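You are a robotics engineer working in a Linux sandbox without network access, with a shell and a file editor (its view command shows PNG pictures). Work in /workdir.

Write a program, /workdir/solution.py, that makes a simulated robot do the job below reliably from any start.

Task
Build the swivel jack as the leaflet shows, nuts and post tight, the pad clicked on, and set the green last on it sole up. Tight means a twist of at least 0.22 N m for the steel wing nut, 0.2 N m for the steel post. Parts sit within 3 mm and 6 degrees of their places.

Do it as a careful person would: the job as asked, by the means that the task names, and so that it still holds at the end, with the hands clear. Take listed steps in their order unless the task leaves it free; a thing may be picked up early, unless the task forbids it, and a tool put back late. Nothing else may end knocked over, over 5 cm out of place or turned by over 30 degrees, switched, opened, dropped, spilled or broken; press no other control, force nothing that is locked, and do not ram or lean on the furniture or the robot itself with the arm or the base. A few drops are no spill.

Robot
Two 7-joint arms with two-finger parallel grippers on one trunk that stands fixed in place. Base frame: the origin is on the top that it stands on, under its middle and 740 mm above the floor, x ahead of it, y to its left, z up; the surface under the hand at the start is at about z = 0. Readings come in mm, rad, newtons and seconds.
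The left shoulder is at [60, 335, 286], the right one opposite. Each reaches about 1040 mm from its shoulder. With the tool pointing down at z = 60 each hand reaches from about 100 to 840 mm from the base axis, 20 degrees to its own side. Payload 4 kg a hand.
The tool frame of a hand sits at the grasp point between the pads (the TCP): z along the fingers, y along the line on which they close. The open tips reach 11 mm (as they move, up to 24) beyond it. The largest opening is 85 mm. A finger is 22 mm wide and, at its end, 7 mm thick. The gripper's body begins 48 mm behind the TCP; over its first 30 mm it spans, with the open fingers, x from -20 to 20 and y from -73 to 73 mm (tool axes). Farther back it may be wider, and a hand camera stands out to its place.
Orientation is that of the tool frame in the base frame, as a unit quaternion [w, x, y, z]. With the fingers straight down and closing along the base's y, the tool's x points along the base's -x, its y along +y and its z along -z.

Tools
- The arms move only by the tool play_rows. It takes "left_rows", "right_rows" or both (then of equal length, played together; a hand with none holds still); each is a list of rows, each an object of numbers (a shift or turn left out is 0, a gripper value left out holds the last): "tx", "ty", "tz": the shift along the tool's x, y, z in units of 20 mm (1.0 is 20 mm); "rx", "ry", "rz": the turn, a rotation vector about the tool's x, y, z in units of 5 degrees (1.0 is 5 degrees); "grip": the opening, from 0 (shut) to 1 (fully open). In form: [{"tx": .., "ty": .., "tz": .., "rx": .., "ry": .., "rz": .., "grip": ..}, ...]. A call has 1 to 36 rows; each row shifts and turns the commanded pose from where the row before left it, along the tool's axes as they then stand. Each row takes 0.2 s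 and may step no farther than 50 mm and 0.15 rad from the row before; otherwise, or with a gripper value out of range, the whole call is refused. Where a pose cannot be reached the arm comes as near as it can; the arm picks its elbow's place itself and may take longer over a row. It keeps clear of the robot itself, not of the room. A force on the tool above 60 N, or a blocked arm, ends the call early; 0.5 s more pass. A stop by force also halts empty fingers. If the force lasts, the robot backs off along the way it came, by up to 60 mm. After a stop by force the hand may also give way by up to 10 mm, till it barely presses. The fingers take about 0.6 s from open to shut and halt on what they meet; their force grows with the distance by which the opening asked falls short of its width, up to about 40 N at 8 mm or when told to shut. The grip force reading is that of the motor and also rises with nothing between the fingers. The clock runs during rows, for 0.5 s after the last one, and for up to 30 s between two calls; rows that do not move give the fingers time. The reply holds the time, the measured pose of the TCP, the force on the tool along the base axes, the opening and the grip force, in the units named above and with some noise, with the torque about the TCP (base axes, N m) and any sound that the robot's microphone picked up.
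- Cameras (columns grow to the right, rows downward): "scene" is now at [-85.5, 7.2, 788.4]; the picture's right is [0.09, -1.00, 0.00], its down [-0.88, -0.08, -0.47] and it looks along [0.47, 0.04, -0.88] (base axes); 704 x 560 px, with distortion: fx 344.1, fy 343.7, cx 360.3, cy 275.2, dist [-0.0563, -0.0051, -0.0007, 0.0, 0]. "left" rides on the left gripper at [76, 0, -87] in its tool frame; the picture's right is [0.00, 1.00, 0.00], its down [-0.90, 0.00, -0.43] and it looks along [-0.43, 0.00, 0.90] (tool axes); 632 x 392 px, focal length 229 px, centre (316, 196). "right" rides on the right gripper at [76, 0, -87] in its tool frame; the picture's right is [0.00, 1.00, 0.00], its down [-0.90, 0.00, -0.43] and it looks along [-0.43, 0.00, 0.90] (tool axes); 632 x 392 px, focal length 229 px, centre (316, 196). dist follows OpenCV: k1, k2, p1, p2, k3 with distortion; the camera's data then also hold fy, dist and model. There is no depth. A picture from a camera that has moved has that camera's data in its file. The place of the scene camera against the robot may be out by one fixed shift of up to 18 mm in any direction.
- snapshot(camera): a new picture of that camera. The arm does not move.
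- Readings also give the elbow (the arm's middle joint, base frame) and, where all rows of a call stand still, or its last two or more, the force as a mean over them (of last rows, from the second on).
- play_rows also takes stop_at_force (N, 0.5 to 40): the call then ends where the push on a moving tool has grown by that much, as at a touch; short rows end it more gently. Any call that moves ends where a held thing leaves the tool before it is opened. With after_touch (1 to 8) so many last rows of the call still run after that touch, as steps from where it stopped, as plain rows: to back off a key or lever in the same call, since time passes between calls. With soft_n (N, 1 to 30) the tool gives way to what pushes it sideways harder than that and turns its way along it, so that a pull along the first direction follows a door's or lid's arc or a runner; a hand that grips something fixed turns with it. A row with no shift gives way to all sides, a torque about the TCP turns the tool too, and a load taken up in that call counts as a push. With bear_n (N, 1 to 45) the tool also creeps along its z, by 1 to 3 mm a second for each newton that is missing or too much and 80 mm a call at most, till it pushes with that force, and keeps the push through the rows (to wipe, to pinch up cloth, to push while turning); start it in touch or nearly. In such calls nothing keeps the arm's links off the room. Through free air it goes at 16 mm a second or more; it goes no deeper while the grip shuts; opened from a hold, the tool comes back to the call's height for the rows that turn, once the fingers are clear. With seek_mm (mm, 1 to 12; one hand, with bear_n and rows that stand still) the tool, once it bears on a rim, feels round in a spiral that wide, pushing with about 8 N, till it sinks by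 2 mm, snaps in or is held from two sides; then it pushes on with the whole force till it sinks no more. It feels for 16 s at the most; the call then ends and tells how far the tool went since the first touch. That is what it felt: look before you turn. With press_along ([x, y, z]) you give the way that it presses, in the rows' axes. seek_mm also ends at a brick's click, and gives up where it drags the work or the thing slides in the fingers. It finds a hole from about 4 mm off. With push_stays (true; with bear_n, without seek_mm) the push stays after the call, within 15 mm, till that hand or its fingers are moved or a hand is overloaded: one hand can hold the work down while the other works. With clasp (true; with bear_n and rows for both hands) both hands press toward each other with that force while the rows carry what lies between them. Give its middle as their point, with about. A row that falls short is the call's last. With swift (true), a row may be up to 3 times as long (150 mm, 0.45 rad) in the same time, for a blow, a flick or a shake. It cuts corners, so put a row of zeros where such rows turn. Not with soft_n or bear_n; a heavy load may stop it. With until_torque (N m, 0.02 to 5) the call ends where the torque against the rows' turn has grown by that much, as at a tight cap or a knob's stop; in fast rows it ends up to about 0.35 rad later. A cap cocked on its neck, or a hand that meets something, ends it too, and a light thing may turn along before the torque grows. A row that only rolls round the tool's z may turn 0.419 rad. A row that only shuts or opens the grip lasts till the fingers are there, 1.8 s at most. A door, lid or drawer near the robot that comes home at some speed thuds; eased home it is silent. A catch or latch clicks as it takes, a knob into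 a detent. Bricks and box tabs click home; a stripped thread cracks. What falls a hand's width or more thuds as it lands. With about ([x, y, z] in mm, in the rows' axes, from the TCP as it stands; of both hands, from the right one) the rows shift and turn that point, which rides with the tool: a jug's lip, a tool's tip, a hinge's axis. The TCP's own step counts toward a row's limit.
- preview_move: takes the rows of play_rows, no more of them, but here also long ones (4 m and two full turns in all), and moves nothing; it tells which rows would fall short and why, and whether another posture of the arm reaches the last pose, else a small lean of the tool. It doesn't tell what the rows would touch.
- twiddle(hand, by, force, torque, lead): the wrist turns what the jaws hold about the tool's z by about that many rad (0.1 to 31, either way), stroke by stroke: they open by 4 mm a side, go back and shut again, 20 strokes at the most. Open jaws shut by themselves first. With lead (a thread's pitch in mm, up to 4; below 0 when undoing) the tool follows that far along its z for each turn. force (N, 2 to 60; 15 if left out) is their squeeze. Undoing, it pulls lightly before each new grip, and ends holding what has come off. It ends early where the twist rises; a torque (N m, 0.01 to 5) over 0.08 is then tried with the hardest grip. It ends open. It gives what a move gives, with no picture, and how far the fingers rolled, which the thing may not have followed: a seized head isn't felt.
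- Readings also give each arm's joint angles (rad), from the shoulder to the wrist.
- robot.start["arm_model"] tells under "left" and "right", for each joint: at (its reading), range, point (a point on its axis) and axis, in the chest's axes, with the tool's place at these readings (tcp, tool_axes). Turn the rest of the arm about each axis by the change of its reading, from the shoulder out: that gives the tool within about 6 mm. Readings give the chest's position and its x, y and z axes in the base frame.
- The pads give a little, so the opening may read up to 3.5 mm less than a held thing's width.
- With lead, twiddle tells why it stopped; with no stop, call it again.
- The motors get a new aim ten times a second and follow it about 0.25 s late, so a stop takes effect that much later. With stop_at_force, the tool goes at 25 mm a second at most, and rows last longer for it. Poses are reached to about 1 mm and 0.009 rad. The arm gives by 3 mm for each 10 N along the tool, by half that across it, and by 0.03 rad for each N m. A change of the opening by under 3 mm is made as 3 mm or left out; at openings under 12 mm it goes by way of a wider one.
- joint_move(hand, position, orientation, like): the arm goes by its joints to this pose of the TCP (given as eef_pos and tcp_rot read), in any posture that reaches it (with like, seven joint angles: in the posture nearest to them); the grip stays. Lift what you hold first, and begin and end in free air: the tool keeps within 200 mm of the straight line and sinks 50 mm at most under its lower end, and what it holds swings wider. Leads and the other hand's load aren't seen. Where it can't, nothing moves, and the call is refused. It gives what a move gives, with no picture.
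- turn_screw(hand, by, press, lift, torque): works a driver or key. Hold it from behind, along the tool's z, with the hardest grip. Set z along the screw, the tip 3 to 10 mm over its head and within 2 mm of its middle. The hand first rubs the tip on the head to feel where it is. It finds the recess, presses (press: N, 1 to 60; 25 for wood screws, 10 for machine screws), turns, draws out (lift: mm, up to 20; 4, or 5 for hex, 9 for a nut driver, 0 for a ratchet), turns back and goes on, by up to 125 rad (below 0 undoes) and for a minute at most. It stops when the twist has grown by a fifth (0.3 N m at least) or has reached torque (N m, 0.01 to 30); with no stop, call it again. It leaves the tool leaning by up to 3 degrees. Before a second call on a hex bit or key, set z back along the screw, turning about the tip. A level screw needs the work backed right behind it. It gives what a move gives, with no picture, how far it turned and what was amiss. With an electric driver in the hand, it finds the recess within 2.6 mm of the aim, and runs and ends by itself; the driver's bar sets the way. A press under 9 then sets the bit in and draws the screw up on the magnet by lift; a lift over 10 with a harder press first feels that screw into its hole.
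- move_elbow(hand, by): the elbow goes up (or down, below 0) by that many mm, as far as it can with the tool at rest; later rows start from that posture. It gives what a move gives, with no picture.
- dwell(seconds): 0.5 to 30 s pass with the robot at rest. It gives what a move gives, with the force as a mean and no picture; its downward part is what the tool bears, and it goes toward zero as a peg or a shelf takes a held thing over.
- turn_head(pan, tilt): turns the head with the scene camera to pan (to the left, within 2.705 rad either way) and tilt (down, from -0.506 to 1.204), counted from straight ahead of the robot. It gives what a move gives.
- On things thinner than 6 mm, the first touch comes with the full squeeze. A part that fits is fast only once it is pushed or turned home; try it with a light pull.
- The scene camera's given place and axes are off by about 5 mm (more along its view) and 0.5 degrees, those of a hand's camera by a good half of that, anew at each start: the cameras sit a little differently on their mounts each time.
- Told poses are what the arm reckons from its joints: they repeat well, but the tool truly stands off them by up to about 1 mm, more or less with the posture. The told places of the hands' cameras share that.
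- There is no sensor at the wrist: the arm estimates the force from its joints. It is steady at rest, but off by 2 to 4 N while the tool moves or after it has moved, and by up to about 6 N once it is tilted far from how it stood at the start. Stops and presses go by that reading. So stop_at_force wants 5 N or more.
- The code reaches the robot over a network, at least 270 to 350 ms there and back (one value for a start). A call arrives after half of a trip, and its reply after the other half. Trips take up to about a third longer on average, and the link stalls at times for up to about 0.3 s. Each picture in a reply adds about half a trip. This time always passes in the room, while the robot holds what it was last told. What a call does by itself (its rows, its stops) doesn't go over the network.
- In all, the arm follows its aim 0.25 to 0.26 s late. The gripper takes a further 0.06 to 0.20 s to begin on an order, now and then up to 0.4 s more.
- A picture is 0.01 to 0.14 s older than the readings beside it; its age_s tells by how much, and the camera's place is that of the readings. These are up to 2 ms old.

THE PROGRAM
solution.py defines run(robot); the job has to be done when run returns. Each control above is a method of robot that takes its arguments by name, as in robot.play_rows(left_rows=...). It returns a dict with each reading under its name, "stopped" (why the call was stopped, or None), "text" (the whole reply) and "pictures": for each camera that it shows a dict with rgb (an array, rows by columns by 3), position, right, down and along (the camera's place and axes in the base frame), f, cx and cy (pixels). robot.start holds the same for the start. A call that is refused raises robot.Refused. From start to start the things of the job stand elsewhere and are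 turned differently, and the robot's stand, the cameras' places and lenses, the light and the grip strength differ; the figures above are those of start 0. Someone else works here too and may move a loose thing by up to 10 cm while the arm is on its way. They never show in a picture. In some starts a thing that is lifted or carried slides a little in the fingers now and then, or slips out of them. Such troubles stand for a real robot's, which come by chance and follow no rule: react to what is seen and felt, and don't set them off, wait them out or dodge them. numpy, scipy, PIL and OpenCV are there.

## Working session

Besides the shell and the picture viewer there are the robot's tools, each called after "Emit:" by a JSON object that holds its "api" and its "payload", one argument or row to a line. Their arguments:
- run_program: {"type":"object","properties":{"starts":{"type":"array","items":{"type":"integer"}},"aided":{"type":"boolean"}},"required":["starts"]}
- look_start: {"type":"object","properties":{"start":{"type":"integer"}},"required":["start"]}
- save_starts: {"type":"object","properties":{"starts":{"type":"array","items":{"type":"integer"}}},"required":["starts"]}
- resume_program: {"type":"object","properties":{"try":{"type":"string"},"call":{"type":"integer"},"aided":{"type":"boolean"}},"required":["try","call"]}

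Start 0 reads:
time_s: 0.0
left_eef_pos: [444.1, 118.9, 295.3]
left_tcp_rot: [0.0, 0.001, 1.0, -0.001]
left_wrist_force: [0.0, 0.0, 0.0]
left_moment: [0.0, 0.0, 0.0]
left_gripper_width: 85.2
left_grasp_force: 0.1
left_joint angles: [0.0, 0.419, -0.745, 1.485, 0.284, 1.349, 2.379]
left_elbow: [227.1, 337.0, 671.8]
right_eef_pos: [485.7, -355.6, 282.3]
right_tcp_rot: [0.001, 0.0, 1.0, 0.0]
right_wrist_force: [0.0, 0.0, 0.0]
right_moment: [0.0, 0.0, 0.0]
right_gripper_width: 85.2
right_grasp_force: 0.1
right_joint angles: [0.717, 0.478, 1.19, 1.6, -0.452, 1.37, -2.616]
right_elbow: [215.9, -206.0, 657.0]
chest position: [-0.1, 0.2, 285.6]
chest axes: [[1.0, -0.0004, 0.0], [0.0004, 1.0, 0.0], [0.0, 0.0, 1.0]]
head pan, tilt: [0.096, 1.077]
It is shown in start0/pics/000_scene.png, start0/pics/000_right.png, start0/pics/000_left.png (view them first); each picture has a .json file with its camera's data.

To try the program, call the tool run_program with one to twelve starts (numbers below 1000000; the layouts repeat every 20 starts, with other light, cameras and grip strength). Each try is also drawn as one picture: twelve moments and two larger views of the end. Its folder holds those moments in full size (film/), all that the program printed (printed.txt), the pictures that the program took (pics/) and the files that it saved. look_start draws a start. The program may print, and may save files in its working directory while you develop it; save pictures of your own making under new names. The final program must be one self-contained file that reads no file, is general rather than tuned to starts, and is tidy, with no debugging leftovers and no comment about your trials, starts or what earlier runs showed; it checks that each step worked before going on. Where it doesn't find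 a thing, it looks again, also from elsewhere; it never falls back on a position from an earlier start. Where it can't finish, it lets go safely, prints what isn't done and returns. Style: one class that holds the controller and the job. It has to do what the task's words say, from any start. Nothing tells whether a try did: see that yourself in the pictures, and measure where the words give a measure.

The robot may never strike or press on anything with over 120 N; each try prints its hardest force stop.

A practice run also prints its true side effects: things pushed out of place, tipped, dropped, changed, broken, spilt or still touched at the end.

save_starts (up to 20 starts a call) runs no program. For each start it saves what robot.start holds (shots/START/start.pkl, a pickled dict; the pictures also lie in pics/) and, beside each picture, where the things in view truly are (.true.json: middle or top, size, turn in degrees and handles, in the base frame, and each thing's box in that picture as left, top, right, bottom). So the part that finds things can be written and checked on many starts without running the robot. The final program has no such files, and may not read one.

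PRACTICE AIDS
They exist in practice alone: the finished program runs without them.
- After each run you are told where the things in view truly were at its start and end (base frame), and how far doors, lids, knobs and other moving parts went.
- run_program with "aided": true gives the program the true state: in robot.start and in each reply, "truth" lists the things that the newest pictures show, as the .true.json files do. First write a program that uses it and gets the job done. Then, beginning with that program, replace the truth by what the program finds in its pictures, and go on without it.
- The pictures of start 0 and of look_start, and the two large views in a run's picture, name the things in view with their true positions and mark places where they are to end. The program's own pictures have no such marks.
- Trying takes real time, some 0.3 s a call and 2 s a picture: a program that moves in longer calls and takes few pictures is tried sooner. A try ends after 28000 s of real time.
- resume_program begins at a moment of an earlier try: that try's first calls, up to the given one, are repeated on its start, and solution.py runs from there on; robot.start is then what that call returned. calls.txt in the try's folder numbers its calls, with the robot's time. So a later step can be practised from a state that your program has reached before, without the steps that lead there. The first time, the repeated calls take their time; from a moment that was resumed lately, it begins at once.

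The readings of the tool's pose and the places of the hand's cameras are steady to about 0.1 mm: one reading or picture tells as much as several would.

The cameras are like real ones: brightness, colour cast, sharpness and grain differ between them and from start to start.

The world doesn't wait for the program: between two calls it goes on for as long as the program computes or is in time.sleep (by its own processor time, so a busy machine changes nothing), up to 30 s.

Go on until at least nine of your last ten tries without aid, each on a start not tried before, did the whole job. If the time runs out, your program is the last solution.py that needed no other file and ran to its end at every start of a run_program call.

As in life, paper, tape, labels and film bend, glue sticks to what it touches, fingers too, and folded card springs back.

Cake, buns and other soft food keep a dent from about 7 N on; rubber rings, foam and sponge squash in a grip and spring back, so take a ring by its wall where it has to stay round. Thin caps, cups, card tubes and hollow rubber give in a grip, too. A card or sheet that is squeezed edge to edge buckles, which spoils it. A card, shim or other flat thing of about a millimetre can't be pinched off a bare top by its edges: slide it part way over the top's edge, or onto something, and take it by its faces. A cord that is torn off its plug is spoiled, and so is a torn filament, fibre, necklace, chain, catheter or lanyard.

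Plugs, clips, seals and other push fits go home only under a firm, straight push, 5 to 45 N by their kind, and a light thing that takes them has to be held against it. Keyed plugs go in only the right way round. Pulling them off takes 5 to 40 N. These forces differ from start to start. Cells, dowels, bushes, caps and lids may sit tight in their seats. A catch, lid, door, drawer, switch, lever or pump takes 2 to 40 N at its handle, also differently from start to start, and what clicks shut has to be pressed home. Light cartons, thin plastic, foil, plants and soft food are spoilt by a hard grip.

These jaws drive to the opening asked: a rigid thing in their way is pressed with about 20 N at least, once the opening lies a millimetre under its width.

```bash
cd /workdir; ls -laR . | head -60; nproc; free -g; python3 -V
```

```text
.:
total 16
drwxr-xr-x  4 agent agent 4096 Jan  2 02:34 .
drwxr-xr-x 22 root  root  4096 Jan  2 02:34 ..
drwxr-xr-x  2 agent agent 4096 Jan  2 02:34 pics
drwxr-xr-x  3 agent agent 4096 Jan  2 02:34 start0

./pics:
total 8
drwxr-xr-x 2 agent agent 4096 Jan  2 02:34 .
drwxr-xr-x 4 agent agent 4096 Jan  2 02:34 ..

./start0:
total 12
drwxr-xr-x 3 agent agent 4096 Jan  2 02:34 .
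drwxr-xr-x 4 agent agent 4096 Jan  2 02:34 ..
drwxr-xr-x 2 agent agent 4096 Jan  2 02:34 pics

./start0/pics:
total 1160
drwxr-xr-x 2 agent agent   4096 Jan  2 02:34 .
drwxr-xr-x 3 agent agent   4096 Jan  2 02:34 ..
-rw-r--r-- 1 agent agent    193 Jan  1  1970 000_left.json
-rw-r--r-- 1 agent agent 349617 Jan  1  1970 000_left.png
-rw-r--r-- 1 agent agent    195 Jan  1  1970 000_right.json
-rw-r--r-- 1 agent agent 329875 Jan  1  1970 000_right.png
-rw-r--r-- 1 agent agent    269 Jan  1  1970 000_scene.json
-rw-r--r-- 1 agent agent 482186 Jan  1  1970 000_scene.png
2
               total        used        free      shared  buff/cache   available
Mem:               3           0           3           0           0           3
Swap:              0           0           0
Python 3.13.15
```

View /workdir/start0/pics/000_scene.png

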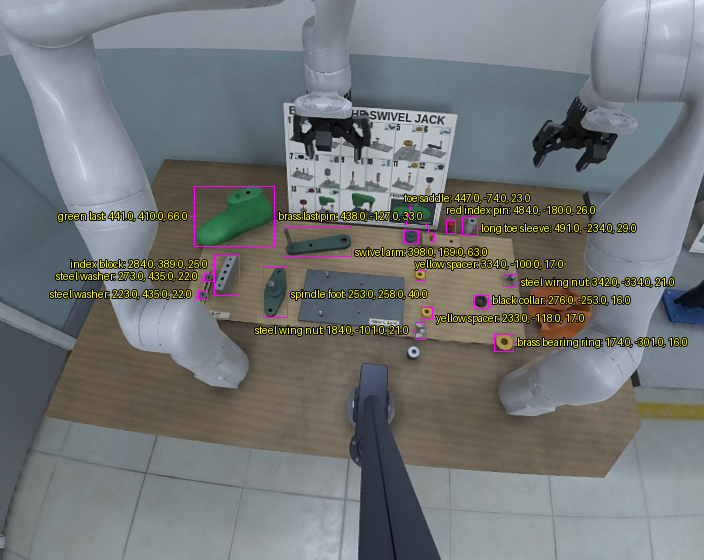

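View /workdir/start0/pics/000_right.png

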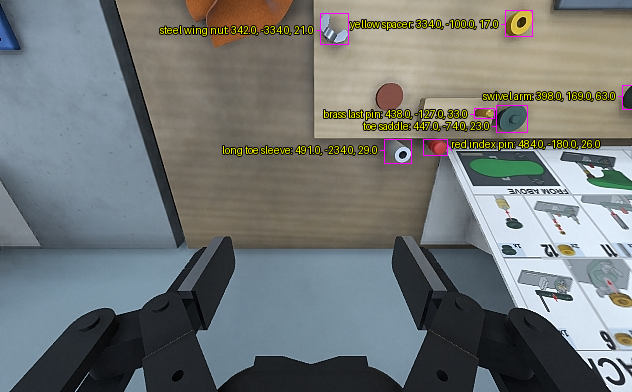

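View /workdir/start0/pics/000_left.png

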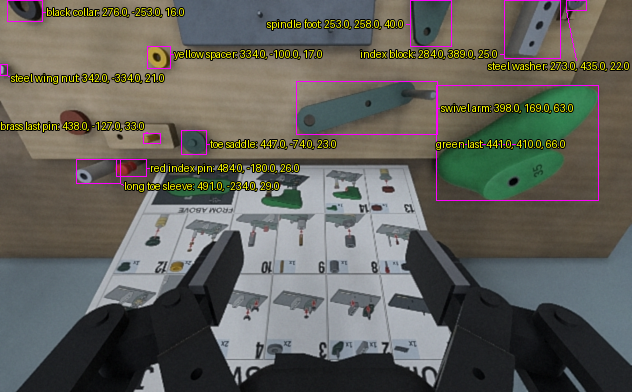

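Emit:
{"api": "save_starts", "payload": {
  "starts": [0,1,2,3,4,5,6,7,8,9,10,11,12,13,14,15,16,17,18,19]
}}

```text
shots/0: start.pkl, pics/000_scene.true.json, pics/000_right.true.json, pics/000_left.true.json
shots/1: start.pkl, pics/000_scene.true.json, pics/000_right.true.json, pics/000_left.true.json
shots/2: start.pkl, pics/000_scene.true.json, pics/000_right.true.json, pics/000_left.true.json
shots/3: start.pkl, pics/000_scene.true.json, pics/000_right.true.json, pics/000_left.true.json
shots/4: start.pkl, pics/000_scene.true.json, pics/000_right.true.json, pics/000_left.true.json
shots/5: start.pkl, pics/000_scene.true.json, pics/000_right.true.json, pics/000_left.true.json
shots/6: start.pkl, pics/000_scene.true.json, pics/000_right.true.json, pics/000_left.true.json
shots/7: start.pkl, pics/000_scene.true.json, pics/000_right.true.json, pics/000_left.true.json
shots/8: start.pkl, pics/000_scene.true.json, pics/000_right.true.json, pics/000_left.true.json
shots/9: start.pkl, pics/000_scene.true.json, pics/000_right.true.json, pics/000_left.true.json
shots/10: start.pkl, pics/000_scene.true.json, pics/000_right.true.json, pics/000_left.true.json
shots/11: start.pkl, pics/000_scene.true.json, pics/000_right.true.json, pics/000_left.true.json
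shots/12: start.pkl, pics/000_scene.true.json, pics/000_right.true.json, pics/000_left.true.json
shots/13: start.pkl, pics/000_scene.true.json, pics/000_right.true.json, pics/000_left.true.json
shots/14: start.pkl, pics/000_scene.true.json, pics/000_right.true.json, pics/000_left.true.json
shots/15: start.pkl, pics/000_scene.true.json, pics/000_right.true.json, pics/000_left.true.json
shots/16: start.pkl, pics/000_scene.true.json, pics/000_right.true.json, pics/000_left.true.json
shots/17: start.pkl, pics/000_scene.true.json, pics/000_right.true.json, pics/000_left.true.json
shots/18: start.pkl, pics/000_scene.true.json, pics/000_right.true.json, pics/000_left.true.json
shots/19: start.pkl, pics/000_scene.true.json, pics/000_right.true.json, pics/000_left.true.json
```

Emit:
{"api": "look_start", "payload": {
  "start": 1
}}

```text
time_s: 0.0
left_eef_pos: [481.9, 250.9, 311.2]
left_tcp_rot: [0.0, 0.0, 1.0, 0.0]
left_wrist_force: [0.0, 0.0, 0.0]
left_moment: [0.0, 0.0, 0.0]
left_gripper_width: 85.0
left_grasp_force: 0.1
left_joint angles: [-0.328, 0.386, -0.747, 1.473, 0.264, 1.384, 2.71]
left_elbow: [204.0, 385.8, 677.0]
right_eef_pos: [438.7, -137.4, 335.0]
right_tcp_rot: [0.0, 0.001, 1.0, 0.0]
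right_wrist_force: [0.0, 0.0, 0.0]
right_moment: [0.0, 0.0, 0.0]
right_gripper_width: 85.0
right_grasp_force: 0.1
right_joint angles: [-0.016, 0.351, -0.7, 1.426, 0.225, 1.445, 2.459]
right_elbow: [199.9, -339.1, 681.8]
chest position: [0.0, -0.0, 285.7]
chest axes: [[1.0, -0.0004, 0.0], [0.0004, 1.0, 0.0], [0.0, 0.0, 1.0]]
head pan, tilt: [0.333, 1.105]
pictures: runs/002_start1/pics/000_scene.png, runs/002_start1/pics/000_right.png, runs/002_start1/pics/000_left.png
```

```bash
cd /workdir; cat start0/pics/*.json; pip list 2>/dev/null; which gcc g++ cc; df -h /workdir /tmp
```

```text
{"position": [367.3, 120.1, 382.4], "right": [0.0046, 1.0, -0.0022], "down": [0.9023, -0.0031, 0.4312], "along": [0.4312, -0.004, -0.9023], "f": 229.3, "cx": 316.0, "cy": 196.0, "age_s": 0.112}{"position": [409.9, -353.7, 368.6], "right": [0.0032, 1.0, -0.0008], "down": [0.9014, -0.0025, 0.4329], "along": [0.4329, -0.0021, -0.9014], "f": 229.3, "cx": 316.0, "cy": 196.0, "age_s": 0.125}{"position": [-85.5, 7.2, 788.4], "right": [0.0947, -0.9955, 0.0], "down": [-0.8765, -0.0834, -0.4741], "along": [0.472, 0.0449, -0.8805], "f": 344.1, "cx": 360.3, "cy": 275.2, "fy": 343.7, "dist": [-0.0563, -0.0051, -0.0007, 0.0, 0], "model": "radial", "age_s": 0.118}Filesystem      Size  Used Avail Use% Mounted on
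/dev/vda        252G  1.4G   80G   2% /
/dev/vda        252G  1.4G   80G   2% /which: no gcc in (/usr/local/sbin:/usr/local/bin:/usr/sbin:/usr/bin:/sbin:/bin)
which: no g++ in (/usr/local/sbin:/usr/local/bin:/usr/sbin:/usr/bin:/sbin:/bin)
which: no cc in (/usr/local/sbin:/usr/local/bin:/usr/sbin:/usr/bin:/sbin:/bin)
```

```bash
cd /workdir; ls shots/0 shots/0/pics runs runs/*; cat shots/0/pics/000_scene.true.json; echo; cat shots/0/pics/000_left.true.json; python3 -c "
import pickle
s=pickle.load(open('shots/0/start.pkl','rb'))
for k,v in s.items():
    if k=='pictures':
        for c,p in v.items(): print(c,{a:(b if a!='rgb' else b.shape) for a,b in p.items()})
    else: print(k,v)
import numpy,scipy,cv2,PIL; print(numpy.__version__,scipy.__version__,cv2.__version__,PIL.__version__)
"; ls $(python3 -c "import numpy,os;print(os.path.dirname(os.path.dirname(numpy.__file__)))")
```

```text
runs:
002_start1

runs/002_start1:
pics

shots/0:
pics
start.pkl

shots/0/pics:
000_left.json
000_left.png
000_left.true.json
000_right.json
000_right.png
000_right.true.json
000_scene.json
000_scene.png
000_scene.true.json
{"time_s": 0.0, "things": [{"name": "spindle foot", "centre": [253.0, 258.0, 40.0], "size": [52.0, 136.0, 57.0], "yaw": -90.0, "tilt": 0, "foot_top_z": [12.0, 69.0], "box": [263, 267, 287, 317]}, {"name": "steel washer", "centre": [223.0, 435.0, 22.0], "size": [22.0, 22.0, 4.0], "yaw": -90.0, "tilt": 0, "foot_top_z": [20.0, 24.0], "box": [198, 290, 207, 299]}, {"name": "steel washer", "centre": [273.0, 435.0, 22.0], "size": [22.0, 22.0, 4.0], "yaw": -90.0, "tilt": 0, "foot_top_z": [20.0, 24.0], "box": [204, 273, 213, 281]}, {"name": "index block", "centre": [284.0, 389.0, 25.0], "size": [24.0, 100.0, 26.0], "yaw": 85.0, "tilt": 0, "foot_top_z": [12.0, 38.0], "box":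 [214, 255, 239, 295]}, {"name": "brass bearing ring", "centre": [174.0, -301.0, 16.0], "size": [40.0, 40.0, 8.0], "yaw": -48.0, "tilt": 0, "foot_top_z": [12.0, 20.0], "box": [494, 334, 513, 351]}, {"name": "swivel arm", "centre": [398.0, 169.0, 63.0], "size": [175.0, 40.0, 102.0], "yaw": 105.0, "tilt": 0, "foot_top_z": [12.0, 114.0], "box": [283, 227, 351, 256]}, {"name": "black collar", "centre": [276.0, -253.0, 16.0], "size": [32.0, 32.0, 8.0], "yaw": 170.0, "tilt": 0, "foot_top_z": [12.0, 20.0], "box": [474, 295, 488, 308]}, {"name": "brass last pin", "centre": [438.0, -127.0, 33.0], "size": [10.0, 10.0, 42.0], "yaw": -90.0, "tilt": 0, "foot_top_z": [12.0, 54.0], "box": [429, 233, 434, 241]}, {"name": "red index pin", "centre": [484.0, -180.0, 26.0], "size": [18.0, 18.0, 52.0], "yaw": 165.0, "tilt": 0, "foot_top_z": [0.0, 52.0], "box": [446, 220, 455, 233]}, {"name": "long toe sleeve", "centre": [491.0, -234.0, 29.0], "size": [22.0, 22.0, 58.0], "yaw": 31.0, "tilt": 0, "foot_top_z": [0.0, 58.0], "box": [462, 217, 477, 235]}, {"name": "yellow spacer", "centre": [233.0, -118.0, 17.0], "size": [25.0, 25.0, 10.0], "yaw": -162.0, "tilt": 0, "foot_top_z": [12.0, 22.0], "box": [421, 307, 432, 318]}, {"name": "yellow spacer", "centre": [334.0, -100.0, 17.0], "size": [25.0, 25.0, 10.0], "yaw": -7.0, "tilt": 0, "foot_top_z": [12.0, 22.0], "box": [415, 270, 425, 280]}, {"name": "toe saddle", "centre": [447.0, -74.0, 23.0], "size": [36.0, 36.0, 22.0], "yaw": -14.0, "tilt": 0, "foot_top_z": [12.0, 34.0], "box": [404, 230, 418, 243]}, {"name": "green last", "centre": [441.0, 410.0, 66.0], "size": [224.0, 80.0, 109.0], "yaw": 121.0, "tilt": 0, "foot_top_z": [12.0, 121.0], "box": [194, 186, 274, 246]}, {"name": "steel wing nut", "centre": [184.0, -101.0, 21.0], "size": [38.0, 17.0,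 21.0], "yaw": 176.0, "tilt": 90, "foot_top_z": [12.0, 29.0], "box": [415, 322, 425, 339]}, {"name": "steel wing nut", "centre": [342.0, -334.0, 21.0], "size": [38.0, 17.0, 21.0], "yaw": -126.0, "tilt": 90, "foot_top_z": [12.0, 29.0], "box": [503, 274, 517, 286]}]}
{"time_s": 0.0, "things": [{"name": "spindle foot", "centre": [253.0, 258.0, 40.0], "size": [52.0, 136.0, 57.0], "yaw": -90.0, "tilt": 0, "foot_top_z": [12.0, 69.0], "box": [410, 0, 451, 46]}, {"name": "steel washer", "centre": [223.0, 435.0, 22.0], "size": [22.0, 22.0, 4.0], "yaw": -90.0, "tilt": 0, "foot_top_z": [20.0, 24.0]}, {"name": "steel washer", "centre": [273.0, 435.0, 22.0], "size": [22.0, 22.0, 4.0], "yaw": -90.0, "tilt": 0, "foot_top_z": [20.0, 24.0], "box": [566, 0, 586, 10]}, {"name": "index block", "centre": [284.0, 389.0, 25.0], "size": [24.0, 100.0, 26.0], "yaw": 85.0, "tilt": 0, "foot_top_z": [12.0, 38.0], "box": [504, 0, 560, 58]}, {"name": "brass bearing ring", "centre": [174.0, -301.0, 16.0], "size": [40.0, 40.0, 8.0], "yaw": -48.0, "tilt": 0, "foot_top_z": [12.0, 20.0]}, {"name": "swivel arm", "centre": [398.0, 169.0, 63.0], "size": [175.0, 40.0, 102.0], "yaw": 105.0, "tilt": 0, "foot_top_z": [12.0, 114.0], "box": [296, 81, 437, 134]}, {"name": "black collar", "centre": [276.0, -253.0, 16.0], "size": [32.0, 32.0, 8.0], "yaw": 170.0, "tilt": 0, "foot_top_z": [12.0, 20.0], "box": [7, 0, 42, 21]}, {"name": "brass last pin", "centre": [438.0, -127.0, 33.0], "size": [10.0, 10.0, 42.0], "yaw": -90.0, "tilt": 0, "foot_top_z": [12.0, 54.0], "box": [143, 133, 160, 143]}, {"name": "red index pin", "centre": [484.0, -180.0, 26.0], "size": [18.0, 18.0, 52.0], "yaw": 165.0, "tilt": 0, "foot_top_z": [0.0, 52.0], "box": [116, 159, 146, 176]}, {"name": "long toe sleeve", "centre": [491.0, -234.0, 29.0],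 "size": [22.0, 22.0, 58.0], "yaw": 31.0, "tilt": 0, "foot_top_z": [0.0, 58.0], "box": [76, 159, 120, 183]}, {"name": "yellow spacer", "centre": [233.0, -118.0, 17.0], "size": [25.0, 25.0, 10.0], "yaw": -162.0, "tilt": 0, "foot_top_z": [12.0, 22.0]}, {"name": "yellow spacer", "centre": [334.0, -100.0, 17.0], "size": [25.0, 25.0, 10.0], "yaw": -7.0, "tilt": 0, "foot_top_z": [12.0, 22.0], "box": [147, 46, 170, 68]}, {"name": "toe saddle", "centre": [447.0, -74.0, 23.0], "size": [36.0, 36.0, 22.0], "yaw": -14.0, "tilt": 0, "foot_top_z": [12.0, 34.0], "box": [181, 130, 206, 154]}, {"name": "green last", "centre": [441.0, 410.0, 66.0], "size": [224.0, 80.0, 109.0], "yaw": 121.0, "tilt": 0, "foot_top_z": [12.0, 121.0], "box": [436, 85, 598, 200]}, {"name": "steel wing nut", "centre": [184.0, -101.0, 21.0], "size": [38.0, 17.0, 21.0], "yaw": 176.0, "tilt": 90, "foot_top_z": [12.0, 29.0]}, {"name": "steel wing nut", "centre": [342.0, -334.0, 21.0], "size": [38.0, 17.0, 21.0], "yaw": -126.0, "tilt": 90, "foot_top_z": [12.0, 29.0], "box": [0, 64, 7, 75]}]}stopped None
text time_s: 0.0
left_eef_pos: [444.1, 118.9, 295.3]
left_tcp_rot: [0.0, 0.001, 1.0, -0.001]
left_wrist_force: [0.0, 0.0, 0.0]
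left_moment: [0.0, 0.0, 0.0]
left_gripper_width: 85.2
left_grasp_force: 0.1
left_joint angles: [0.0, 0.419, -0.745, 1.485, 0.284, 1.349, 2.379]
left_elbow: [227.1, 337.0, 671.8]
right_eef_pos: [485.7, -355.6, 282.3]
right_tcp_rot: [0.001, 0.0, 1.0, 0.0]
right_wrist_force: [0.0, 0.0, 0.0]
right_moment: [0.0, 0.0, 0.0]
right_gripper_width: 85.2
right_grasp_force: 0.1
right_joint angles: [0.717, 0.478, 1.19, 1.6, -0.452, 1.37, -2.616]
right_elbow: [215.9, -206.0, 657.0]
chest position: [-0.1, 0.2, 285.6]
chest axes: [[1.0, -0.0004, 0.0], [0.0004, 1.0, 0.0], [0.0, 0.0, 1.0]]
head pan, tilt: [0.096, 1.077]
time_s 0.0
left_eef_pos [444.1, 118.9, 295.3]
left_tcp_rot [0.0, 0.001, 1.0, -0.001]
left_wrist_force [0.0, 0.0, 0.0]
left_moment [0.0, 0.0, 0.0]
left_gripper_width 85.2
left_grasp_force 0.1
left_joint angles [0.0, 0.419, -0.745, 1.485, 0.284, 1.349, 2.379]
left_elbow [227.1, 337.0, 671.8]
right_eef_pos [485.7, -355.6, 282.3]
right_tcp_rot [0.001, 0.0, 1.0, 0.0]
right_wrist_force [0.0, 0.0, 0.0]
right_moment [0.0, 0.0, 0.0]
right_gripper_width 85.2
right_grasp_force 0.1
right_joint angles [0.717, 0.478, 1.19, 1.6, -0.452, 1.37, -2.616]
right_elbow [215.9, -206.0, 657.0]
chest position [-0.1, 0.2, 285.6]
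chest axes [[1.0, -0.0004, 0.0], [0.0004, 1.0, 0.0], [0.0, 0.0, 1.0]]
head pan, tilt [0.096, 1.077]
scene {'position': array([-85.5,   7.2, 788.4]), 'right': array([ 0.0947, -0.9955,  0.    ]), 'down': array([-0.8765, -0.0834, -0.4741]), 'along': array([ 0.472 ,  0.0449, -0.8805]), 'f': 344.1, 'cx': 360.3, 'cy': 275.2, 'fy': 343.7, 'dist': array([-0.0563, -0.0051, -0.0007,  0.    ,  0.    ]), 'model': 'radial', 'age_s': 0.118, 'rgb': (560, 704, 3)}
right {'position': array([ 409.9, -353.7,  368.6]), 'right': array([ 3.2e-03,  1.0e+00, -8.0e-04]), 'down': array([ 0.9014, -0.0025,  0.4329]), 'along': array([ 0.4329, -0.0021, -0.9014]), 'f': 229.3, 'cx': 316.0, 'cy': 196.0, 'age_s': 0.125, 'rgb': (392, 632, 3)}
left {'position': array([367.3, 120.1, 382.4]), 'right': array([ 0.0046,  1.    , -0.0022]), 'down': array([ 0.9023, -0.0031,  0.4312]), 'along': array([ 0.4312, -0.004 , -0.9023]), 'f': 229.3, 'cx': 316.0, 'cy': 196.0, 'age_s': 0.112, 'rgb': (392, 632, 3)}
arm_model {'left': {'at': [0.00017, 0.41818, -0.74508, 1.48545, 0.28449, 1.34827, 2.37836], 'range': [[-3.05433, 3.05433], [-2.19911, 2.19911], [-3.05433, 3.05433], [0.03491, 2.53073], [-3.05433, 3.05433], [-2.04204, 2.04204], [-3.05433, 3.05433]], 'point': [[60.0, 330.0, -128.3], [60.0, 335.4, 0.0], [145.4, 341.7, 192.3], [226.9, 337.0, 386.3], [369.6, 191.5, 342.3], [444.1, 119.8, 319.1], [443.9, 119.4, 151.6]], 'axis': [[0.0, 0.0, -1.0], [0.0001, 1.0, 0.0], [0.4061, -0.0001, 0.9138], [0.6197, 0.7349, -0.2753], [0.7038, -0.6757, -0.2195], [0.6923, 0.7216, -0.0016], [-0.0002, -0.002, -1.0]], 'slides': [False, False, False, False, False, False, False], 'tcp': [443.9, 119.1, 9.6], 'tool_axes': [[-1.0, 0.0014, 0.0002], [0.0014, 1.0, -0.002], [-0.0002, -0.002, -1.0]]}, 'right': {'at': [0.71716, 0.47874, 1.19014, 1.60082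, -0.45187, 1.37026, -2.6159], 'range': [[-3.05433, 3.05433], [-2.19911, 2.19911], [-3.05433, 3.05433], [0.03491, 2.53073], [-3.05433, 3.05433], [-2.04204, 2.04204], [-3.05433, 3.05433]], 'point': [[60.0, -330.0, -128.3], [63.5, -334.1, 0.0], [140.8, -275.2, 186.8], [216.2, -206.2, 370.8], [395.3, -303.5, 326.8], [485.2, -355.5, 305.9], [485.6, -355.4, 138.4]], 'axis': [[0.0, 0.0, 1.0], [-0.6573, 0.7537, 0.0], [-0.3471, -0.3028, -0.8876], [0.3769, 0.8216, -0.4277], [-0.8479, 0.4919, 0.1977], [0.5019, 0.8649, 0.0004], [-0.0016, 0.0004, 1.0]], 'slides': [False, False, False, False, False, False, False], 'tcp': [485.8, -355.5, -3.6], 'tool_axes': [[-1.0, 0.0001, -0.0016], [0.0001, 1.0, -0.0004], [0.0016, -0.0004, -1.0]]}}
2.3.5 1.16.1 4.12.0 12.3.0
OpenGL
PIL
__pycache__
absl
absl_py-2.2.2.dist-info
etils
etils-1.12.0.dist-info
fsspec
fsspec-2024.12.0.dist-info
glfw
glfw-2.10.0.dist-info
importlib_resources
importlib_resources-6.4.4.dist-info
mujoco
mujoco-3.10.0.dist-info
mujoco.libs
numpy
numpy-2.3.5.dist-info
numpy.libs
pillow-12.3.0.dist-info
pillow.libs
pyopengl-3.1.10.dist-info
scipy
scipy-1.16.1.dist-info
scipy.libs
typing_extensions-4.15.0.dist-info
typing_extensions.py
zipp
zipp-3.21.0.dist-info
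```

View /workdir/runs/002_start1/pics/000_scene.png

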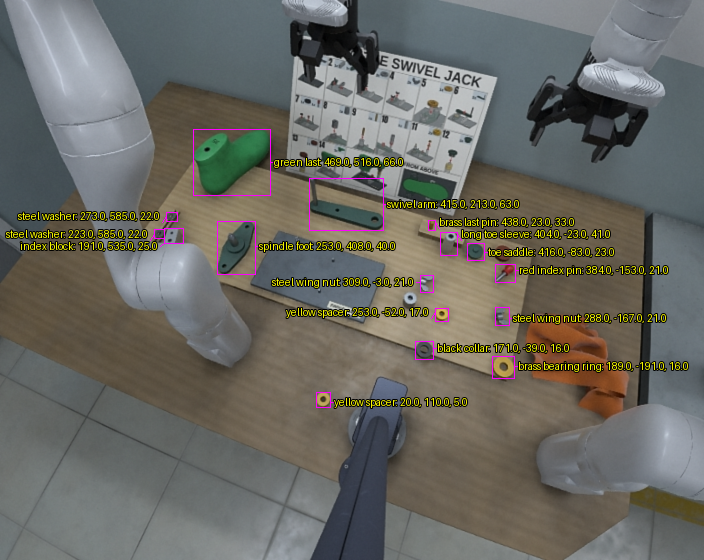

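```bash
cd /workdir; python3 -c "
import json,pickle,collections
T=collections.defaultdict(list)
for s in range(20):
    seen={}
    for c in ['scene','left','right']:
        for t in json.load(open(f'shots/{s}/pics/000_{c}.true.json'))['things']:
            seen[(t['name'],tuple(t['centre']))]=t
    for (n,c),t in seen.items(): T[n].append((s,c,t['size'],t['yaw'],t['tilt'],t['foot_top_z'],{k:v for k,v in t.items() if k not in ('name','centre','size','yaw','tilt','foot_top_z','box')}))
for n,l in T.items():
    print(n)
    for e in l: print('  ',*[ (' '.join('%g'%x for x in q)+' |' if isinstance(q,(list,tuple)) else q) for q in e if q!={}])
"
```

```text
spindle foot
   0 253 258 40 | 52 136 57 | -90.0 0 12 69 |
   1 253 408 40 | 52 136 57 | -90.0 0 12 69 |
   2 303 308 40 | 52 136 57 | -90.0 0 12 69 |
   3 303 308 40 | 52 136 57 | -90.0 0 12 69 |
   4 253 358 40 | 52 136 57 | -90.0 0 12 69 |
   5 253 358 40 | 52 136 57 | -90.0 0 12 69 |
   6 303 308 40 | 52 136 57 | -90.0 0 12 69 |
   7 303 308 40 | 52 136 57 | -90.0 0 12 69 |
   8 253 308 40 | 52 136 57 | -90.0 0 12 69 |
   9 253 258 40 | 52 136 57 | -90.0 0 12 69 |
   10 431 462 40 | 52 136 57 | -90.0 0 12 69 |
   11 253 408 40 | 52 136 57 | -90.0 0 12 69 |
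   12 333 550 36 | 52 136 57 | -87.0 21 -1 73 |
   13 303 308 40 | 52 136 57 | -90.0 0 12 69 |
   14 253 358 40 | 52 136 57 | -90.0 0 12 69 |
   15 303 308 40 | 52 136 57 | -90.0 0 12 69 |
   16 303 208 40 | 52 136 57 | -90.0 0 12 69 |
   17 303 358 40 | 52 136 57 | -90.0 0 12 69 |
   18 303 308 40 | 52 136 57 | -90.0 0 12 69 |
   19 253 358 40 | 52 136 57 | -90.0 0 12 69 |
steel washer
   0 223 435 22 | 22 22 4 | -90.0 0 20 24 |
   0 273 435 22 | 22 22 4 | -90.0 0 20 24 |
   1 223 585 22 | 22 22 4 | -90.0 0 20 24 |
   1 273 585 22 | 22 22 4 | -90.0 0 20 24 |
   2 273 485 22 | 22 22 4 | -90.0 0 20 24 |
   2 323 485 22 | 22 22 4 | -90.0 0 20 24 |
   3 273 485 22 | 22 22 4 | -90.0 0 20 24 |
   3 323 485 22 | 22 22 4 | -90.0 0 20 24 |
   4 273 535 22 | 22 22 4 | -90.0 0 20 24 |
   5 273 535 22 | 22 22 4 | -90.0 0 20 24 |
   6 273 485 22 | 22 22 4 | -90.0 0 20 24 |
   6 323 485 22 | 22 22 4 | -90.0 0 20 24 |
   7 273 485 22 | 22 22 4 | -90.0 0 20 24 |
   7 323 485 22 | 22 22 4 | -90.0 0 20 24 |
   8 273 485 22 | 22 22 4 | -90.0 0 20 24 |
   9 223 435 22 | 22 22 4 | -90.0 0 20 24 |
   9 273 435 22 | 22 22 4 | -90.0 0 20 24 |
   10 223 585 22 | 22 22 4 | -90.0 0 20 24 |
   10 273 585 22 | 22 22 4 | -90.0 0 20 24 |
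   11 223 585 22 | 22 22 4 | -90.0 0 20 24 |
   11 273 585 22 | 22 22 4 | -90.0 0 20 24 |
   12 273 485 22 | 22 22 4 | -90.0 0 20 24 |
   12 323 485 22 | 22 22 4 | -90.0 0 20 24 |
   13 273 485 22 | 22 22 4 | -90.0 0 20 24 |
   13 323 485 22 | 22 22 4 | -90.0 0 20 24 |
   14 223 535 22 | 22 22 4 | -90.0 0 20 24 |
   14 273 535 22 | 22 22 4 | -90.0 0 20 24 |
   15 273 485 22 | 22 22 4 | -90.0 0 20 24 |
   15 323 485 22 | 22 22 4 | -90.0 0 20 24 |
   16 273 385 22 | 22 22 4 | -90.0 0 20 24 |
   16 323 385 22 | 22 22 4 | -90.0 0 20 24 |
   17 273 535 22 | 22 22 4 | -90.0 0 20 24 |
   17 323 535 22 | 22 22 4 | -90.0 0 20 24 |
   18 273 485 22 | 22 22 4 | -90.0 0 20 24 |
   18 323 485 22 | 22 22 4 | -90.0 0 20 24 |
   19 273 535 22 | 22 22 4 | -90.0 0 20 24 |
index block
   0 284 389 25 | 24 100 26 | 85.0 0 12 38 |
   1 191 535 25 | 24 100 26 | 109.0 0 12 38 |
   2 353 411 25 | 24 100 26 | 78.0 0 12 38 |
   3 203 499 22 | 24 100 26 | -42.0 13 0 44 |
   4 185 457 25 | 24 100 26 | 72.0 0 12 38 |
   5 202 483 25 | 24 100 26 | -77.0 0 12 38 |
   6 452 281 25 | 24 100 26 | -102.0 0 12 38 |
   7 294 551 20 | 24 100 26 | -111.0 17 0 41 |
   8 176 440 25 | 24 100 26 | 102.0 0 12 38 |
   9 246 476 25 | 24 100 26 | 83.0 0 12 38 |
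   10 248 503 25 | 24 100 26 | -90.0 0 12 38 |
   12 226 412 25 | 24 100 26 | -103.0 0 12 38 |
   13 298 403 25 | 24 100 26 | -90.0 0 12 38 |
   14 365 597 22 | 24 100 26 | 124.0 15 0 44 |
   15 298 403 25 | 24 100 26 | -90.0 0 12 38 |
   16 240 304 25 | 24 100 26 | 104.0 0 12 38 |
   17 203 487 22 | 24 100 26 | -43.0 13 0 44 |
   18 347 426 25 | 24 100 26 | -91.0 0 12 38 |
   19 248 453 25 | 24 100 26 | -90.0 0 12 38 |
brass bearing ring
   0 174 -301 16 | 40 40 8 | -48.0 0 12 20 |
   1 189 -191 16 | 40 40 8 | 155.0 0 12 20 |
   2 140 -190 4 | 40 40 8 | 14.0 0 0 8 |
   3 125 -200 4 | 40 40 8 | -74.0 0 0 8 |
   4 73 -210 4 | 40 40 8 | -42.0 0 0 8 |
   5 223 -224 16 | 40 40 8 | -76.0 0 12 20 |
   6 119 -194 4 | 40 40 8 | 24.0 0 0 8 |
   7 219 -253 16 | 40 40 8 | -170.0 0 12 20 |
   8 15 -203 4 | 40 40 8 | 137.0 0 0 8 |
   9 177 -299 16 | 40 40 8 | -169.0 0 12 20 |
   10 193 -171 16 | 40 40 8 | -75.0 0 12 20 |
   11 207 -194 16 | 40 40 8 | 108.0 0 12 20 |
   12 117 -191 4 | 40 40 8 | 8.0 0 0 8 |
   13 91 -181 4 | 40 40 8 | -179.0 0 0 8 |
   14 40 -178 4 | 40 40 8 | 83.0 0 0 8 |
   15 240 -284 16 | 40 40 8 | -56.0 0 12 20 |
   16 254 -392 16 | 40 40 8 | -118.0 0 12 20 |
   17 91 -185 4 | 40 40 8 | 41.0 0 0 8 |
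   18 239 -245 16 | 40 40 8 | -56.0 0 12 20 |
   19 216 -245 16 | 40 40 8 | 92.0 0 12 20 |
swivel arm
   0 398 169 63 | 175 40 102 | 105.0 0 12 114 |
   1 415 213 63 | 175 40 102 | 93.0 0 12 114 |
   2 414 97 63 | 175 40 102 | -88.0 0 12 114 |
   3 433 155 63 | 175 40 102 | 77.0 0 12 114 |
   4 416 91 63 | 175 40 102 | 121.0 0 12 114 |
   5 412 219 63 | 175 40 102 | -71.0 0 12 114 |
   6 428 133 63 | 175 40 102 | -99.0 0 12 114 |
   7 472 150 63 | 175 40 102 | -97.0 0 12 114 |
   8 420 179 63 | 175 40 102 | 116.0 0 12 114 |
   9 405 150 63 | 175 40 102 | -98.0 0 12 114 |
   10 439 288 63 | 175 40 102 | -91.0 0 12 114 |
   11 421 134 63 | 175 40 102 | 107.0 0 12 114 |
   12 436 112 63 | 175 40 102 | 82.0 0 12 114 |
   13 448 115 63 | 175 40 102 | -90.0 0 12 114 |
   14 398 165 63 | 175 40 102 | -90.0 0 12 114 |
   15 448 115 63 | 175 40 102 | -90.0 0 12 114 |
   16 477 -42 63 | 175 40 102 | -89.0 0 12 114 |
   17 448 165 63 | 175 40 102 | -90.0 0 12 114 |
   18 451 139 63 | 175 40 102 | 125.0 0 12 114 |
   19 398 165 63 | 175 40 102 | -90.0 0 12 114 |
black collar
   0 276 -253 16 | 32 32 8 | 170.0 0 12 20 |
   1 171 -39 16 | 32 32 8 | -178.0 0 12 20 |
   2 366 -189 16 | 32 32 8 | 121.0 0 12 20 |
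   3 384 -256 16 | 32 32 8 | 90.0 0 12 20 |
   4 273 -222 16 | 32 32 8 | -90.0 0 12 20 |
   5 128 -82 4 | 32 32 8 | -153.0 0 0 8 |
   6 334 -95 16 | 32 32 8 | 118.0 0 12 20 |
   7 339 -246 16 | 32 32 8 | 148.0 0 12 20 |
   8 158 -75 11 | 32 32 8 | -78.0 29 -2 24 |
   9 98 -205 4 | 32 32 8 | -60.0 0 0 8 |
   10 325 -38 16 | 32 32 8 | 13.0 0 12 20 |
   11 252 -128 16 | 32 32 8 | -101.0 0 12 20 |
   12 323 -272 16 | 32 32 8 | -90.0 0 12 20 |
   13 362 -181 16 | 32 32 8 | 13.0 0 12 20 |
   14 289 -145 16 | 32 32 8 | -153.0 0 12 20 |
   15 332 -261 16 | 32 32 8 | -128.0 0 12 20 |
   16 268 -216 16 | 32 32 8 | 105.0 0 12 20 |
   17 338 -87 16 | 32 32 8 | 33.0 0 12 20 |
   18 322 -163 16 | 32 32 8 | -81.0 0 12 20 |
   19 285 -242 16 | 32 32 8 | -162.0 0 12 20 |
brass last pin
   0 438 -127 33 | 10 10 42 | -90.0 0 12 54 |
   1 438 23 33 | 10 10 42 | -90.0 0 12 54 |
   2 488 -77 33 | 10 10 42 | -90.0 0 12 54 |
   3 488 -77 33 | 10 10 42 | -90.0 0 12 54 |
   4 438 -27 33 | 10 10 42 | -90.0 0 12 54 |
   5 438 -27 33 | 10 10 42 | -90.0 0 12 54 |
   6 488 -77 33 | 10 10 42 | -90.0 0 12 54 |
   7 488 -77 33 | 10 10 42 | -90.0 0 12 54 |
   8 438 -77 33 | 10 10 42 | -90.0 0 12 54 |
   9 438 -127 33 | 10 10 42 | -90.0 0 12 54 |
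   10 438 23 33 | 10 10 42 | -90.0 0 12 54 |
   11 438 23 33 | 10 10 42 | -90.0 0 12 54 |
   12 488 -77 33 | 10 10 42 | -90.0 0 12 54 |
   13 488 -77 33 | 10 10 42 | -90.0 0 12 54 |
   14 438 -27 33 | 10 10 42 | -90.0 0 12 54 |
   15 488 -77 33 | 10 10 42 | -90.0 0 12 54 |
   16 488 -177 33 | 10 10 42 | -90.0 0 12 54 |
   17 488 -27 33 | 10 10 42 | -90.0 0 12 54 |
   18 488 -77 33 | 10 10 42 | -90.0 0 12 54 |
   19 438 -27 33 | 10 10 42 | -90.0 0 12 54 |
red index pin
   0 484 -180 26 | 18 18 52 | 165.0 0 0 52 |
   1 384 -153 21 | 18 18 52 | 61.0 90 12 30 |
   2 492 -191 21 | 18 18 52 | -62.0 90 10 31 |
   3 519 -160 21 | 18 18 52 | 169.0 90 12 30 |
   4 483 -160 15 | 18 18 52 | 86.0 103 -3 32 |
   5 395 27 21 | 18 18 52 | 122.0 90 12 30 |
   6 461 -268 21 | 18 18 52 | 82.0 90 12 30 |
   7 415 4 21 | 18 18 52 | 166.0 90 10 31 |
   8 371 24 21 | 18 18 52 | -78.0 90 12 30 |
   9 465 -225 21 | 18 18 52 | 45.0 90 12 30 |
   10 368 89 21 | 18 18 52 | 104.0 90 12 30 |
   11 454 -164 21 | 18 18 52 | -12.0 90 12 30 |
   12 418 -236 21 | 18 18 52 | 46.0 90 12 30 |
   13 494 200 21 | 18 18 52 | -3.0 90 12 30 |
   14 432 35 21 | 18 18 52 | 105.0 90 12 30 |
   15 455 -158 21 | 18 18 52 | -94.0 90 10 31 |
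   16 420 -76 21 | 18 18 52 | -60.0 90 12 30 |
   17 442 0 21 | 18 18 52 | -105.0 90 12 30 |
   18 457 -158 21 | 18 18 52 | -94.0 90 8 33 |
   19 414 -125 21 | 18 18 52 | 36.0 90 12 30 |
long toe sleeve
   0 491 -234 29 | 22 22 58 | 31.0 0 0 58 |
   1 404 -23 41 | 22 22 58 | 28.0 0 12 70 |
   2 481 -36 41 | 22 22 58 | 68.0 0 12 70 |
   3 472 -351 10 | 22 22 58 | 176.0 90 -4 25 |
   4 530 -80 10 | 22 22 58 | -91.0 90 -4 25 |
   5 407 80 41 | 22 22 58 | -92.0 0 12 70 |
   6 419 -166 41 | 22 22 58 | -69.0 0 12 70 |
   7 430 -115 41 | 22 22 58 | -136.0 0 12 70 |
   8 420 -290 41 | 22 22 58 | -41.0 0 12 70 |
   9 440 -82 41 | 22 22 58 | 67.0 0 12 70 |
   10 397 -90 41 | 22 22 58 | -79.0 0 12 70 |
   11 402 -6 41 | 22 22 58 | -30.0 0 12 70 |
   12 474 -239 41 | 22 22 58 | 88.0 0 12 70 |
   13 452 -244 41 | 22 22 58 | -137.0 0 12 70 |
   14 389 -100 41 | 22 22 58 | 8.0 0 12 70 |
   15 452 -277 41 | 22 22 58 | -140.0 0 12 70 |
   16 522 -271 41 | 22 22 58 | 90.0 0 12 70 |
   17 400 83 41 | 22 22 58 | -77.0 0 12 70 |
   18 445 -196 41 | 22 22 58 | 93.0 0 12 70 |
   19 377 -55 41 | 22 22 58 | 134.0 0 12 70 |
yellow spacer
   0 233 -118 17 | 25 25 10 | -162.0 0 12 22 |
   0 334 -100 17 | 25 25 10 | -7.0 0 12 22 |
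   1 253 -52 17 | 25 25 10 | -32.0 0 12 22 |
   1 20 110 5 | 25 25 10 | -37.0 0 0 10 |
   2 167 37 5 | 25 25 10 | -38.0 0 0 10 |
   2 211 -114 12 | 25 25 10 | -67.0 44 -3 28 |
   3 387 -183 17 | 25 25 10 | 138.0 0 12 22 |
   3 112 39 5 | 25 25 10 | -146.0 0 0 10 |
   4 130 -112 5 | 25 25 10 | 125.0 0 0 10 |
   4 157 -28 11 | 25 25 10 | -140.0 32 -3 24 |
   5 292 -224 17 | 25 25 10 | -34.0 0 12 22 |
   5 251 -4 17 | 25 25 10 | 40.0 0 12 22 |
   6 273 -94 17 | 25 25 10 | 101.0 0 12 22 |
   6 107 37 5 | 25 25 10 | 67.0 0 0 10 |
   7 344 -39 17 | 25 25 10 | -4.0 0 12 22 |
   7 204 -63 5 | 25 25 10 | -145.0 0 0 10 |
   8 254 -301 17 | 25 25 10 | -91.0 0 12 22 |
   8 294 -176 17 | 25 25 10 | 151.0 0 12 22 |
   9 178 -113 17 | 25 25 10 | -95.0 0 12 22 |
   9 161 -211 13 | 25 25 10 | 103.0 53 -3 28 |
   10 341 -132 17 | 25 25 10 | -156.0 0 12 22 |
   10 112 64 5 | 25 25 10 | -44.0 0 0 10 |
   11 303 -77 17 | 25 25 10 | 126.0 0 12 22 |
   11 169 -22 17 | 25 25 10 | -103.0 0 12 22 |
   12 367 -122 17 | 25 25 10 | -76.0 0 12 22 |
   12 355 -70 17 | 25 25 10 | 5.0 0 12 22 |
   13 161 -38 5 | 25 25 10 | -74.0 0 0 10 |
   13 291 -163 17 | 25 25 10 | -27.0 0 12 22 |
   14 115 -121 5 | 25 25 10 | 102.0 0 0 10 |
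   14 184 -98 17 | 25 25 10 | -158.0 0 12 22 |
   15 139 -165 5 | 25 25 10 | 163.0 0 0 10 |
   15 329 -76 17 | 25 25 10 | 67.0 0 12 22 |
   16 256 -159 17 | 25 25 10 | -165.0 0 12 22 |
   16 41 -96 5 | 25 25 10 | -56.0 0 0 10 |
   17 187 -15 5 | 25 25 10 | -63.0 0 0 10 |
   17 125 -38 5 | 25 25 10 | 117.0 0 0 10 |
   18 146 -162 5 | 25 25 10 | -150.0 0 0 10 |
   18 174 32 5 | 25 25 10 | -141.0 0 0 10 |
   19 193 -111 17 | 25 25 10 | -65.0 0 12 22 |
   19 338 -151 17 | 25 25 10 | 94.0 0 12 22 |
toe saddle
   0 447 -74 23 | 36 36 22 | -14.0 0 12 34 |
   1 416 -83 23 | 36 36 22 | 39.0 0 12 34 |
   2 432 -296 23 | 36 36 22 | -80.0 0 12 34 |
   3 502 -245 23 | 36 36 22 | -29.0 0 12 34 |
   4 348 -81 23 | 36 36 22 | -138.0 0 12 34 |
   5 441 -272 16 | 36 36 22 | -171.0 32 -5 36 |
   6 436 -87 23 | 36 36 22 | -27.0 0 12 34 |
   7 486 -265 23 | 36 36 22 | -35.0 0 12 34 |
   8 473 -221 23 | 36 36 22 | 16.0 0 12 34 |
   9 444 -312 23 | 36 36 22 | -56.0 0 12 34 |
   10 397 -193 23 | 36 36 22 | 38.0 0 12 34 |
   11 439 -229 16 | 36 36 22 | 125.0 66 -9 40 |
   12 432 -166 23 | 36 36 22 | -17.0 0 12 34 |
   13 403 -272 23 | 36 36 22 | -90.0 0 12 34 |
   14 422 -197 23 | 36 36 22 | -155.0 0 12 34 |
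   15 514 -241 23 | 36 36 22 | 95.0 0 12 34 |
   16 462 -342 23 | 36 36 22 | 18.0 0 12 34 |
   17 409 -163 23 | 36 36 22 | -134.0 0 12 34 |
   18 491 -238 23 | 36 36 22 | -174.0 0 12 34 |
   19 435 -222 23 | 36 36 22 | 166.0 0 12 34 |
green last
   0 441 410 66 | 224 80 109 | 121.0 0 12 121 |
   1 469 516 66 | 224 80 109 | -14.0 0 12 121 |
   2 459 377 66 | 224 80 109 | -90.0 0 12 121 |
   3 502 475 66 | 224 80 109 | -54.0 0 12 121 |
   4 409 427 66 | 224 80 109 | -90.0 0 12 121 |
   5 406 499 66 | 224 80 109 | 100.0 0 12 121 |
   6 518 468 66 | 224 80 109 | 81.0 0 12 121 |
   7 424 480 66 | 224 80 109 | 93.0 0 12 121 |
   8 453 507 66 | 224 80 109 | 62.0 0 12 121 |
   9 456 440 66 | 224 80 109 | 134.0 0 12 121 |
   10 441 604 66 | 224 80 109 | 24.0 0 12 121 |
   11 475 531 66 | 224 80 109 | 2.0 0 12 121 |
   12 459 377 66 | 224 80 109 | -90.0 0 12 121 |
   13 478 417 66 | 224 80 109 | -94.0 0 12 121 |
   14 417 403 66 | 224 80 109 | 85.0 0 12 121 |
   15 460 497 66 | 224 80 109 | 80.0 0 12 121 |
   16 478 383 66 | 224 80 109 | 66.0 0 12 121 |
   17 559 498 63 | 224 80 109 | -46.0 8 -5 131 |
   18 459 377 66 | 224 80 109 | -90.0 0 12 121 |
   19 377 428 66 | 224 80 109 | 91.0 0 12 121 |
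steel wing nut
   0 184 -101 21 | 38 17 21 | 176.0 90 12 29 |
   0 342 -334 21 | 38 17 21 | -126.0 90 12 29 |
   1 288 -167 21 | 38 17 21 | 27.0 90 12 29 |
   1 309 -3 21 | 38 17 21 | -1.0 90 12 29 |
   2 326 -71 20 | 38 17 21 | 73.0 90 6 34 |
   2 283 -163 20 | 38 17 21 | 56.0 90 6 34 |
   3 230 -98 21 | 38 17 21 | 16.0 90 12 29 |
   3 238 -157 21 | 38 17 21 | 98.0 90 12 29 |
   4 228 -29 20 | 38 17 21 | -39.0 90 6 34 |
   4 274 -86 20 | 38 17 21 | 166.0 90 6 34 |
   5 132 22 9 | 38 17 21 | 178.0 90 0 17 |
   5 206 -60 21 | 38 17 21 | 149.0 90 12 29 |
   6 200 21 9 | 38 17 21 | -45.0 90 0 17 |
   6 339 -274 21 | 38 17 21 | -58.0 90 12 29 |
   7 156 -126 8 | 38 17 21 | -112.0 90 -6 22 |
   7 265 -58 20 | 38 17 21 | 36.0 90 6 34 |
   8 123 -11 9 | 38 17 21 | 61.0 90 0 17 |
   8 185 -150 21 | 38 17 21 | -175.0 90 12 29 |
   9 313 -310 21 | 38 17 21 | -155.0 90 12 29 |
   9 279 -247 21 | 38 17 21 | -169.0 90 12 29 |
   10 149 -28 9 | 38 17 21 | -108.0 90 0 17 |
   10 147 -78 9 | 38 17 21 | 35.0 90 0 17 |
   11 210 35 21 | 38 17 21 | 135.0 90 12 29 |
   11 239 -13 21 | 38 17 21 | 2.0 90 12 29 |
   12 282 -41 21 | 38 17 21 | -172.0 90 12 29 |
   12 165 -4 9 | 38 17 21 | 125.0 90 0 17 |
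   13 229 -131 21 | 38 17 21 | -98.0 90 12 29 |
   13 179 -100 9 | 38 17 21 | -99.0 90 0 17 |
   14 127 77 9 | 38 17 21 | 72.0 90 0 17 |
   14 149 0 9 | 38 17 21 | -102.0 90 0 17 |
   15 224 -175 20 | 38 17 21 | 74.0 90 6 34 |
   15 328 -193 20 | 38 17 21 | -96.0 90 6 34 |
   16 185 -146 9 | 38 17 21 | -128.0 90 0 17 |
   16 339 -272 21 | 38 17 21 | 10.0 90 12 29 |
   17 199 84 9 | 38 17 21 | 69.0 90 0 17 |
   17 272 -75 21 | 38 17 21 | 156.0 90 12 29 |
   18 198 -66 9 | 38 17 21 | 91.0 90 0 17 |
   18 384 -257 20 | 38 17 21 | 98.0 90 6 34 |
   19 151 43 9 | 38 17 21 | -69.0 90 0 17 |
   19 130 -6 9 | 38 17 21 | -177.0 90 0 17 |
steel post
   4 338 -144 26 | 26 26 28 | 89.0 0 12 40 |
   5 117 73 14 | 26 26 28 | 159.0 0 0 28 |
   8 304 -57 26 | 26 26 28 | 77.0 0 12 40 |
   11 146 41 14 | 26 26 28 | 146.0 0 0 28 |
   19 287 -60 26 | 26 26 28 | -114.0 0 12 40 |
```

```bash
cd /workdir; mkdir -p dev view; cat > dev/mont.py <<'E'
import sys,cv2,numpy as np
out=sys.argv[1]; cols=int(sys.argv[2]); sc=float(sys.argv[3]); fs=sys.argv[4:]
ims=[]
for f in fs:
    crop=None
    if '@' in f: f,c=f.split('@'); crop=list(map(int,c.split(',')))
    im=cv2.imread(f)
    if crop: im=im[crop[1]:crop[3],crop[0]:crop[2]]
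    im=cv2.resize(im,None,fx=sc,fy=sc,interpolation=cv2.INTER_CUBIC if sc>1 else cv2.INTER_AREA)
    p=f.split('/'); cv2.putText(im,(p[1][-10:]+' ' if len(p)>2 else '')+p[-1][:-4],(3,12),0,0.45,(0,255,255),1)
    ims.append(im)
h=max(i.shape[0] for i in ims); w=max(i.shape[1] for i in ims)
rows=(len(ims)+cols-1)//cols
M=np.zeros((rows*h,cols*w,3),np.uint8)
for k,i in enumerate(ims): M[k//cols*h:k//cols*h+i.shape[0],k%cols*w:k%cols*w+i.shape[1]]=i
cv2.imwrite(out,M)
E
python3 dev/mont.py view/a.png 2 1.5 shots/{0,2,3,4}/pics/000_scene.png@50,50,700,450
```

```text
(no output)
```

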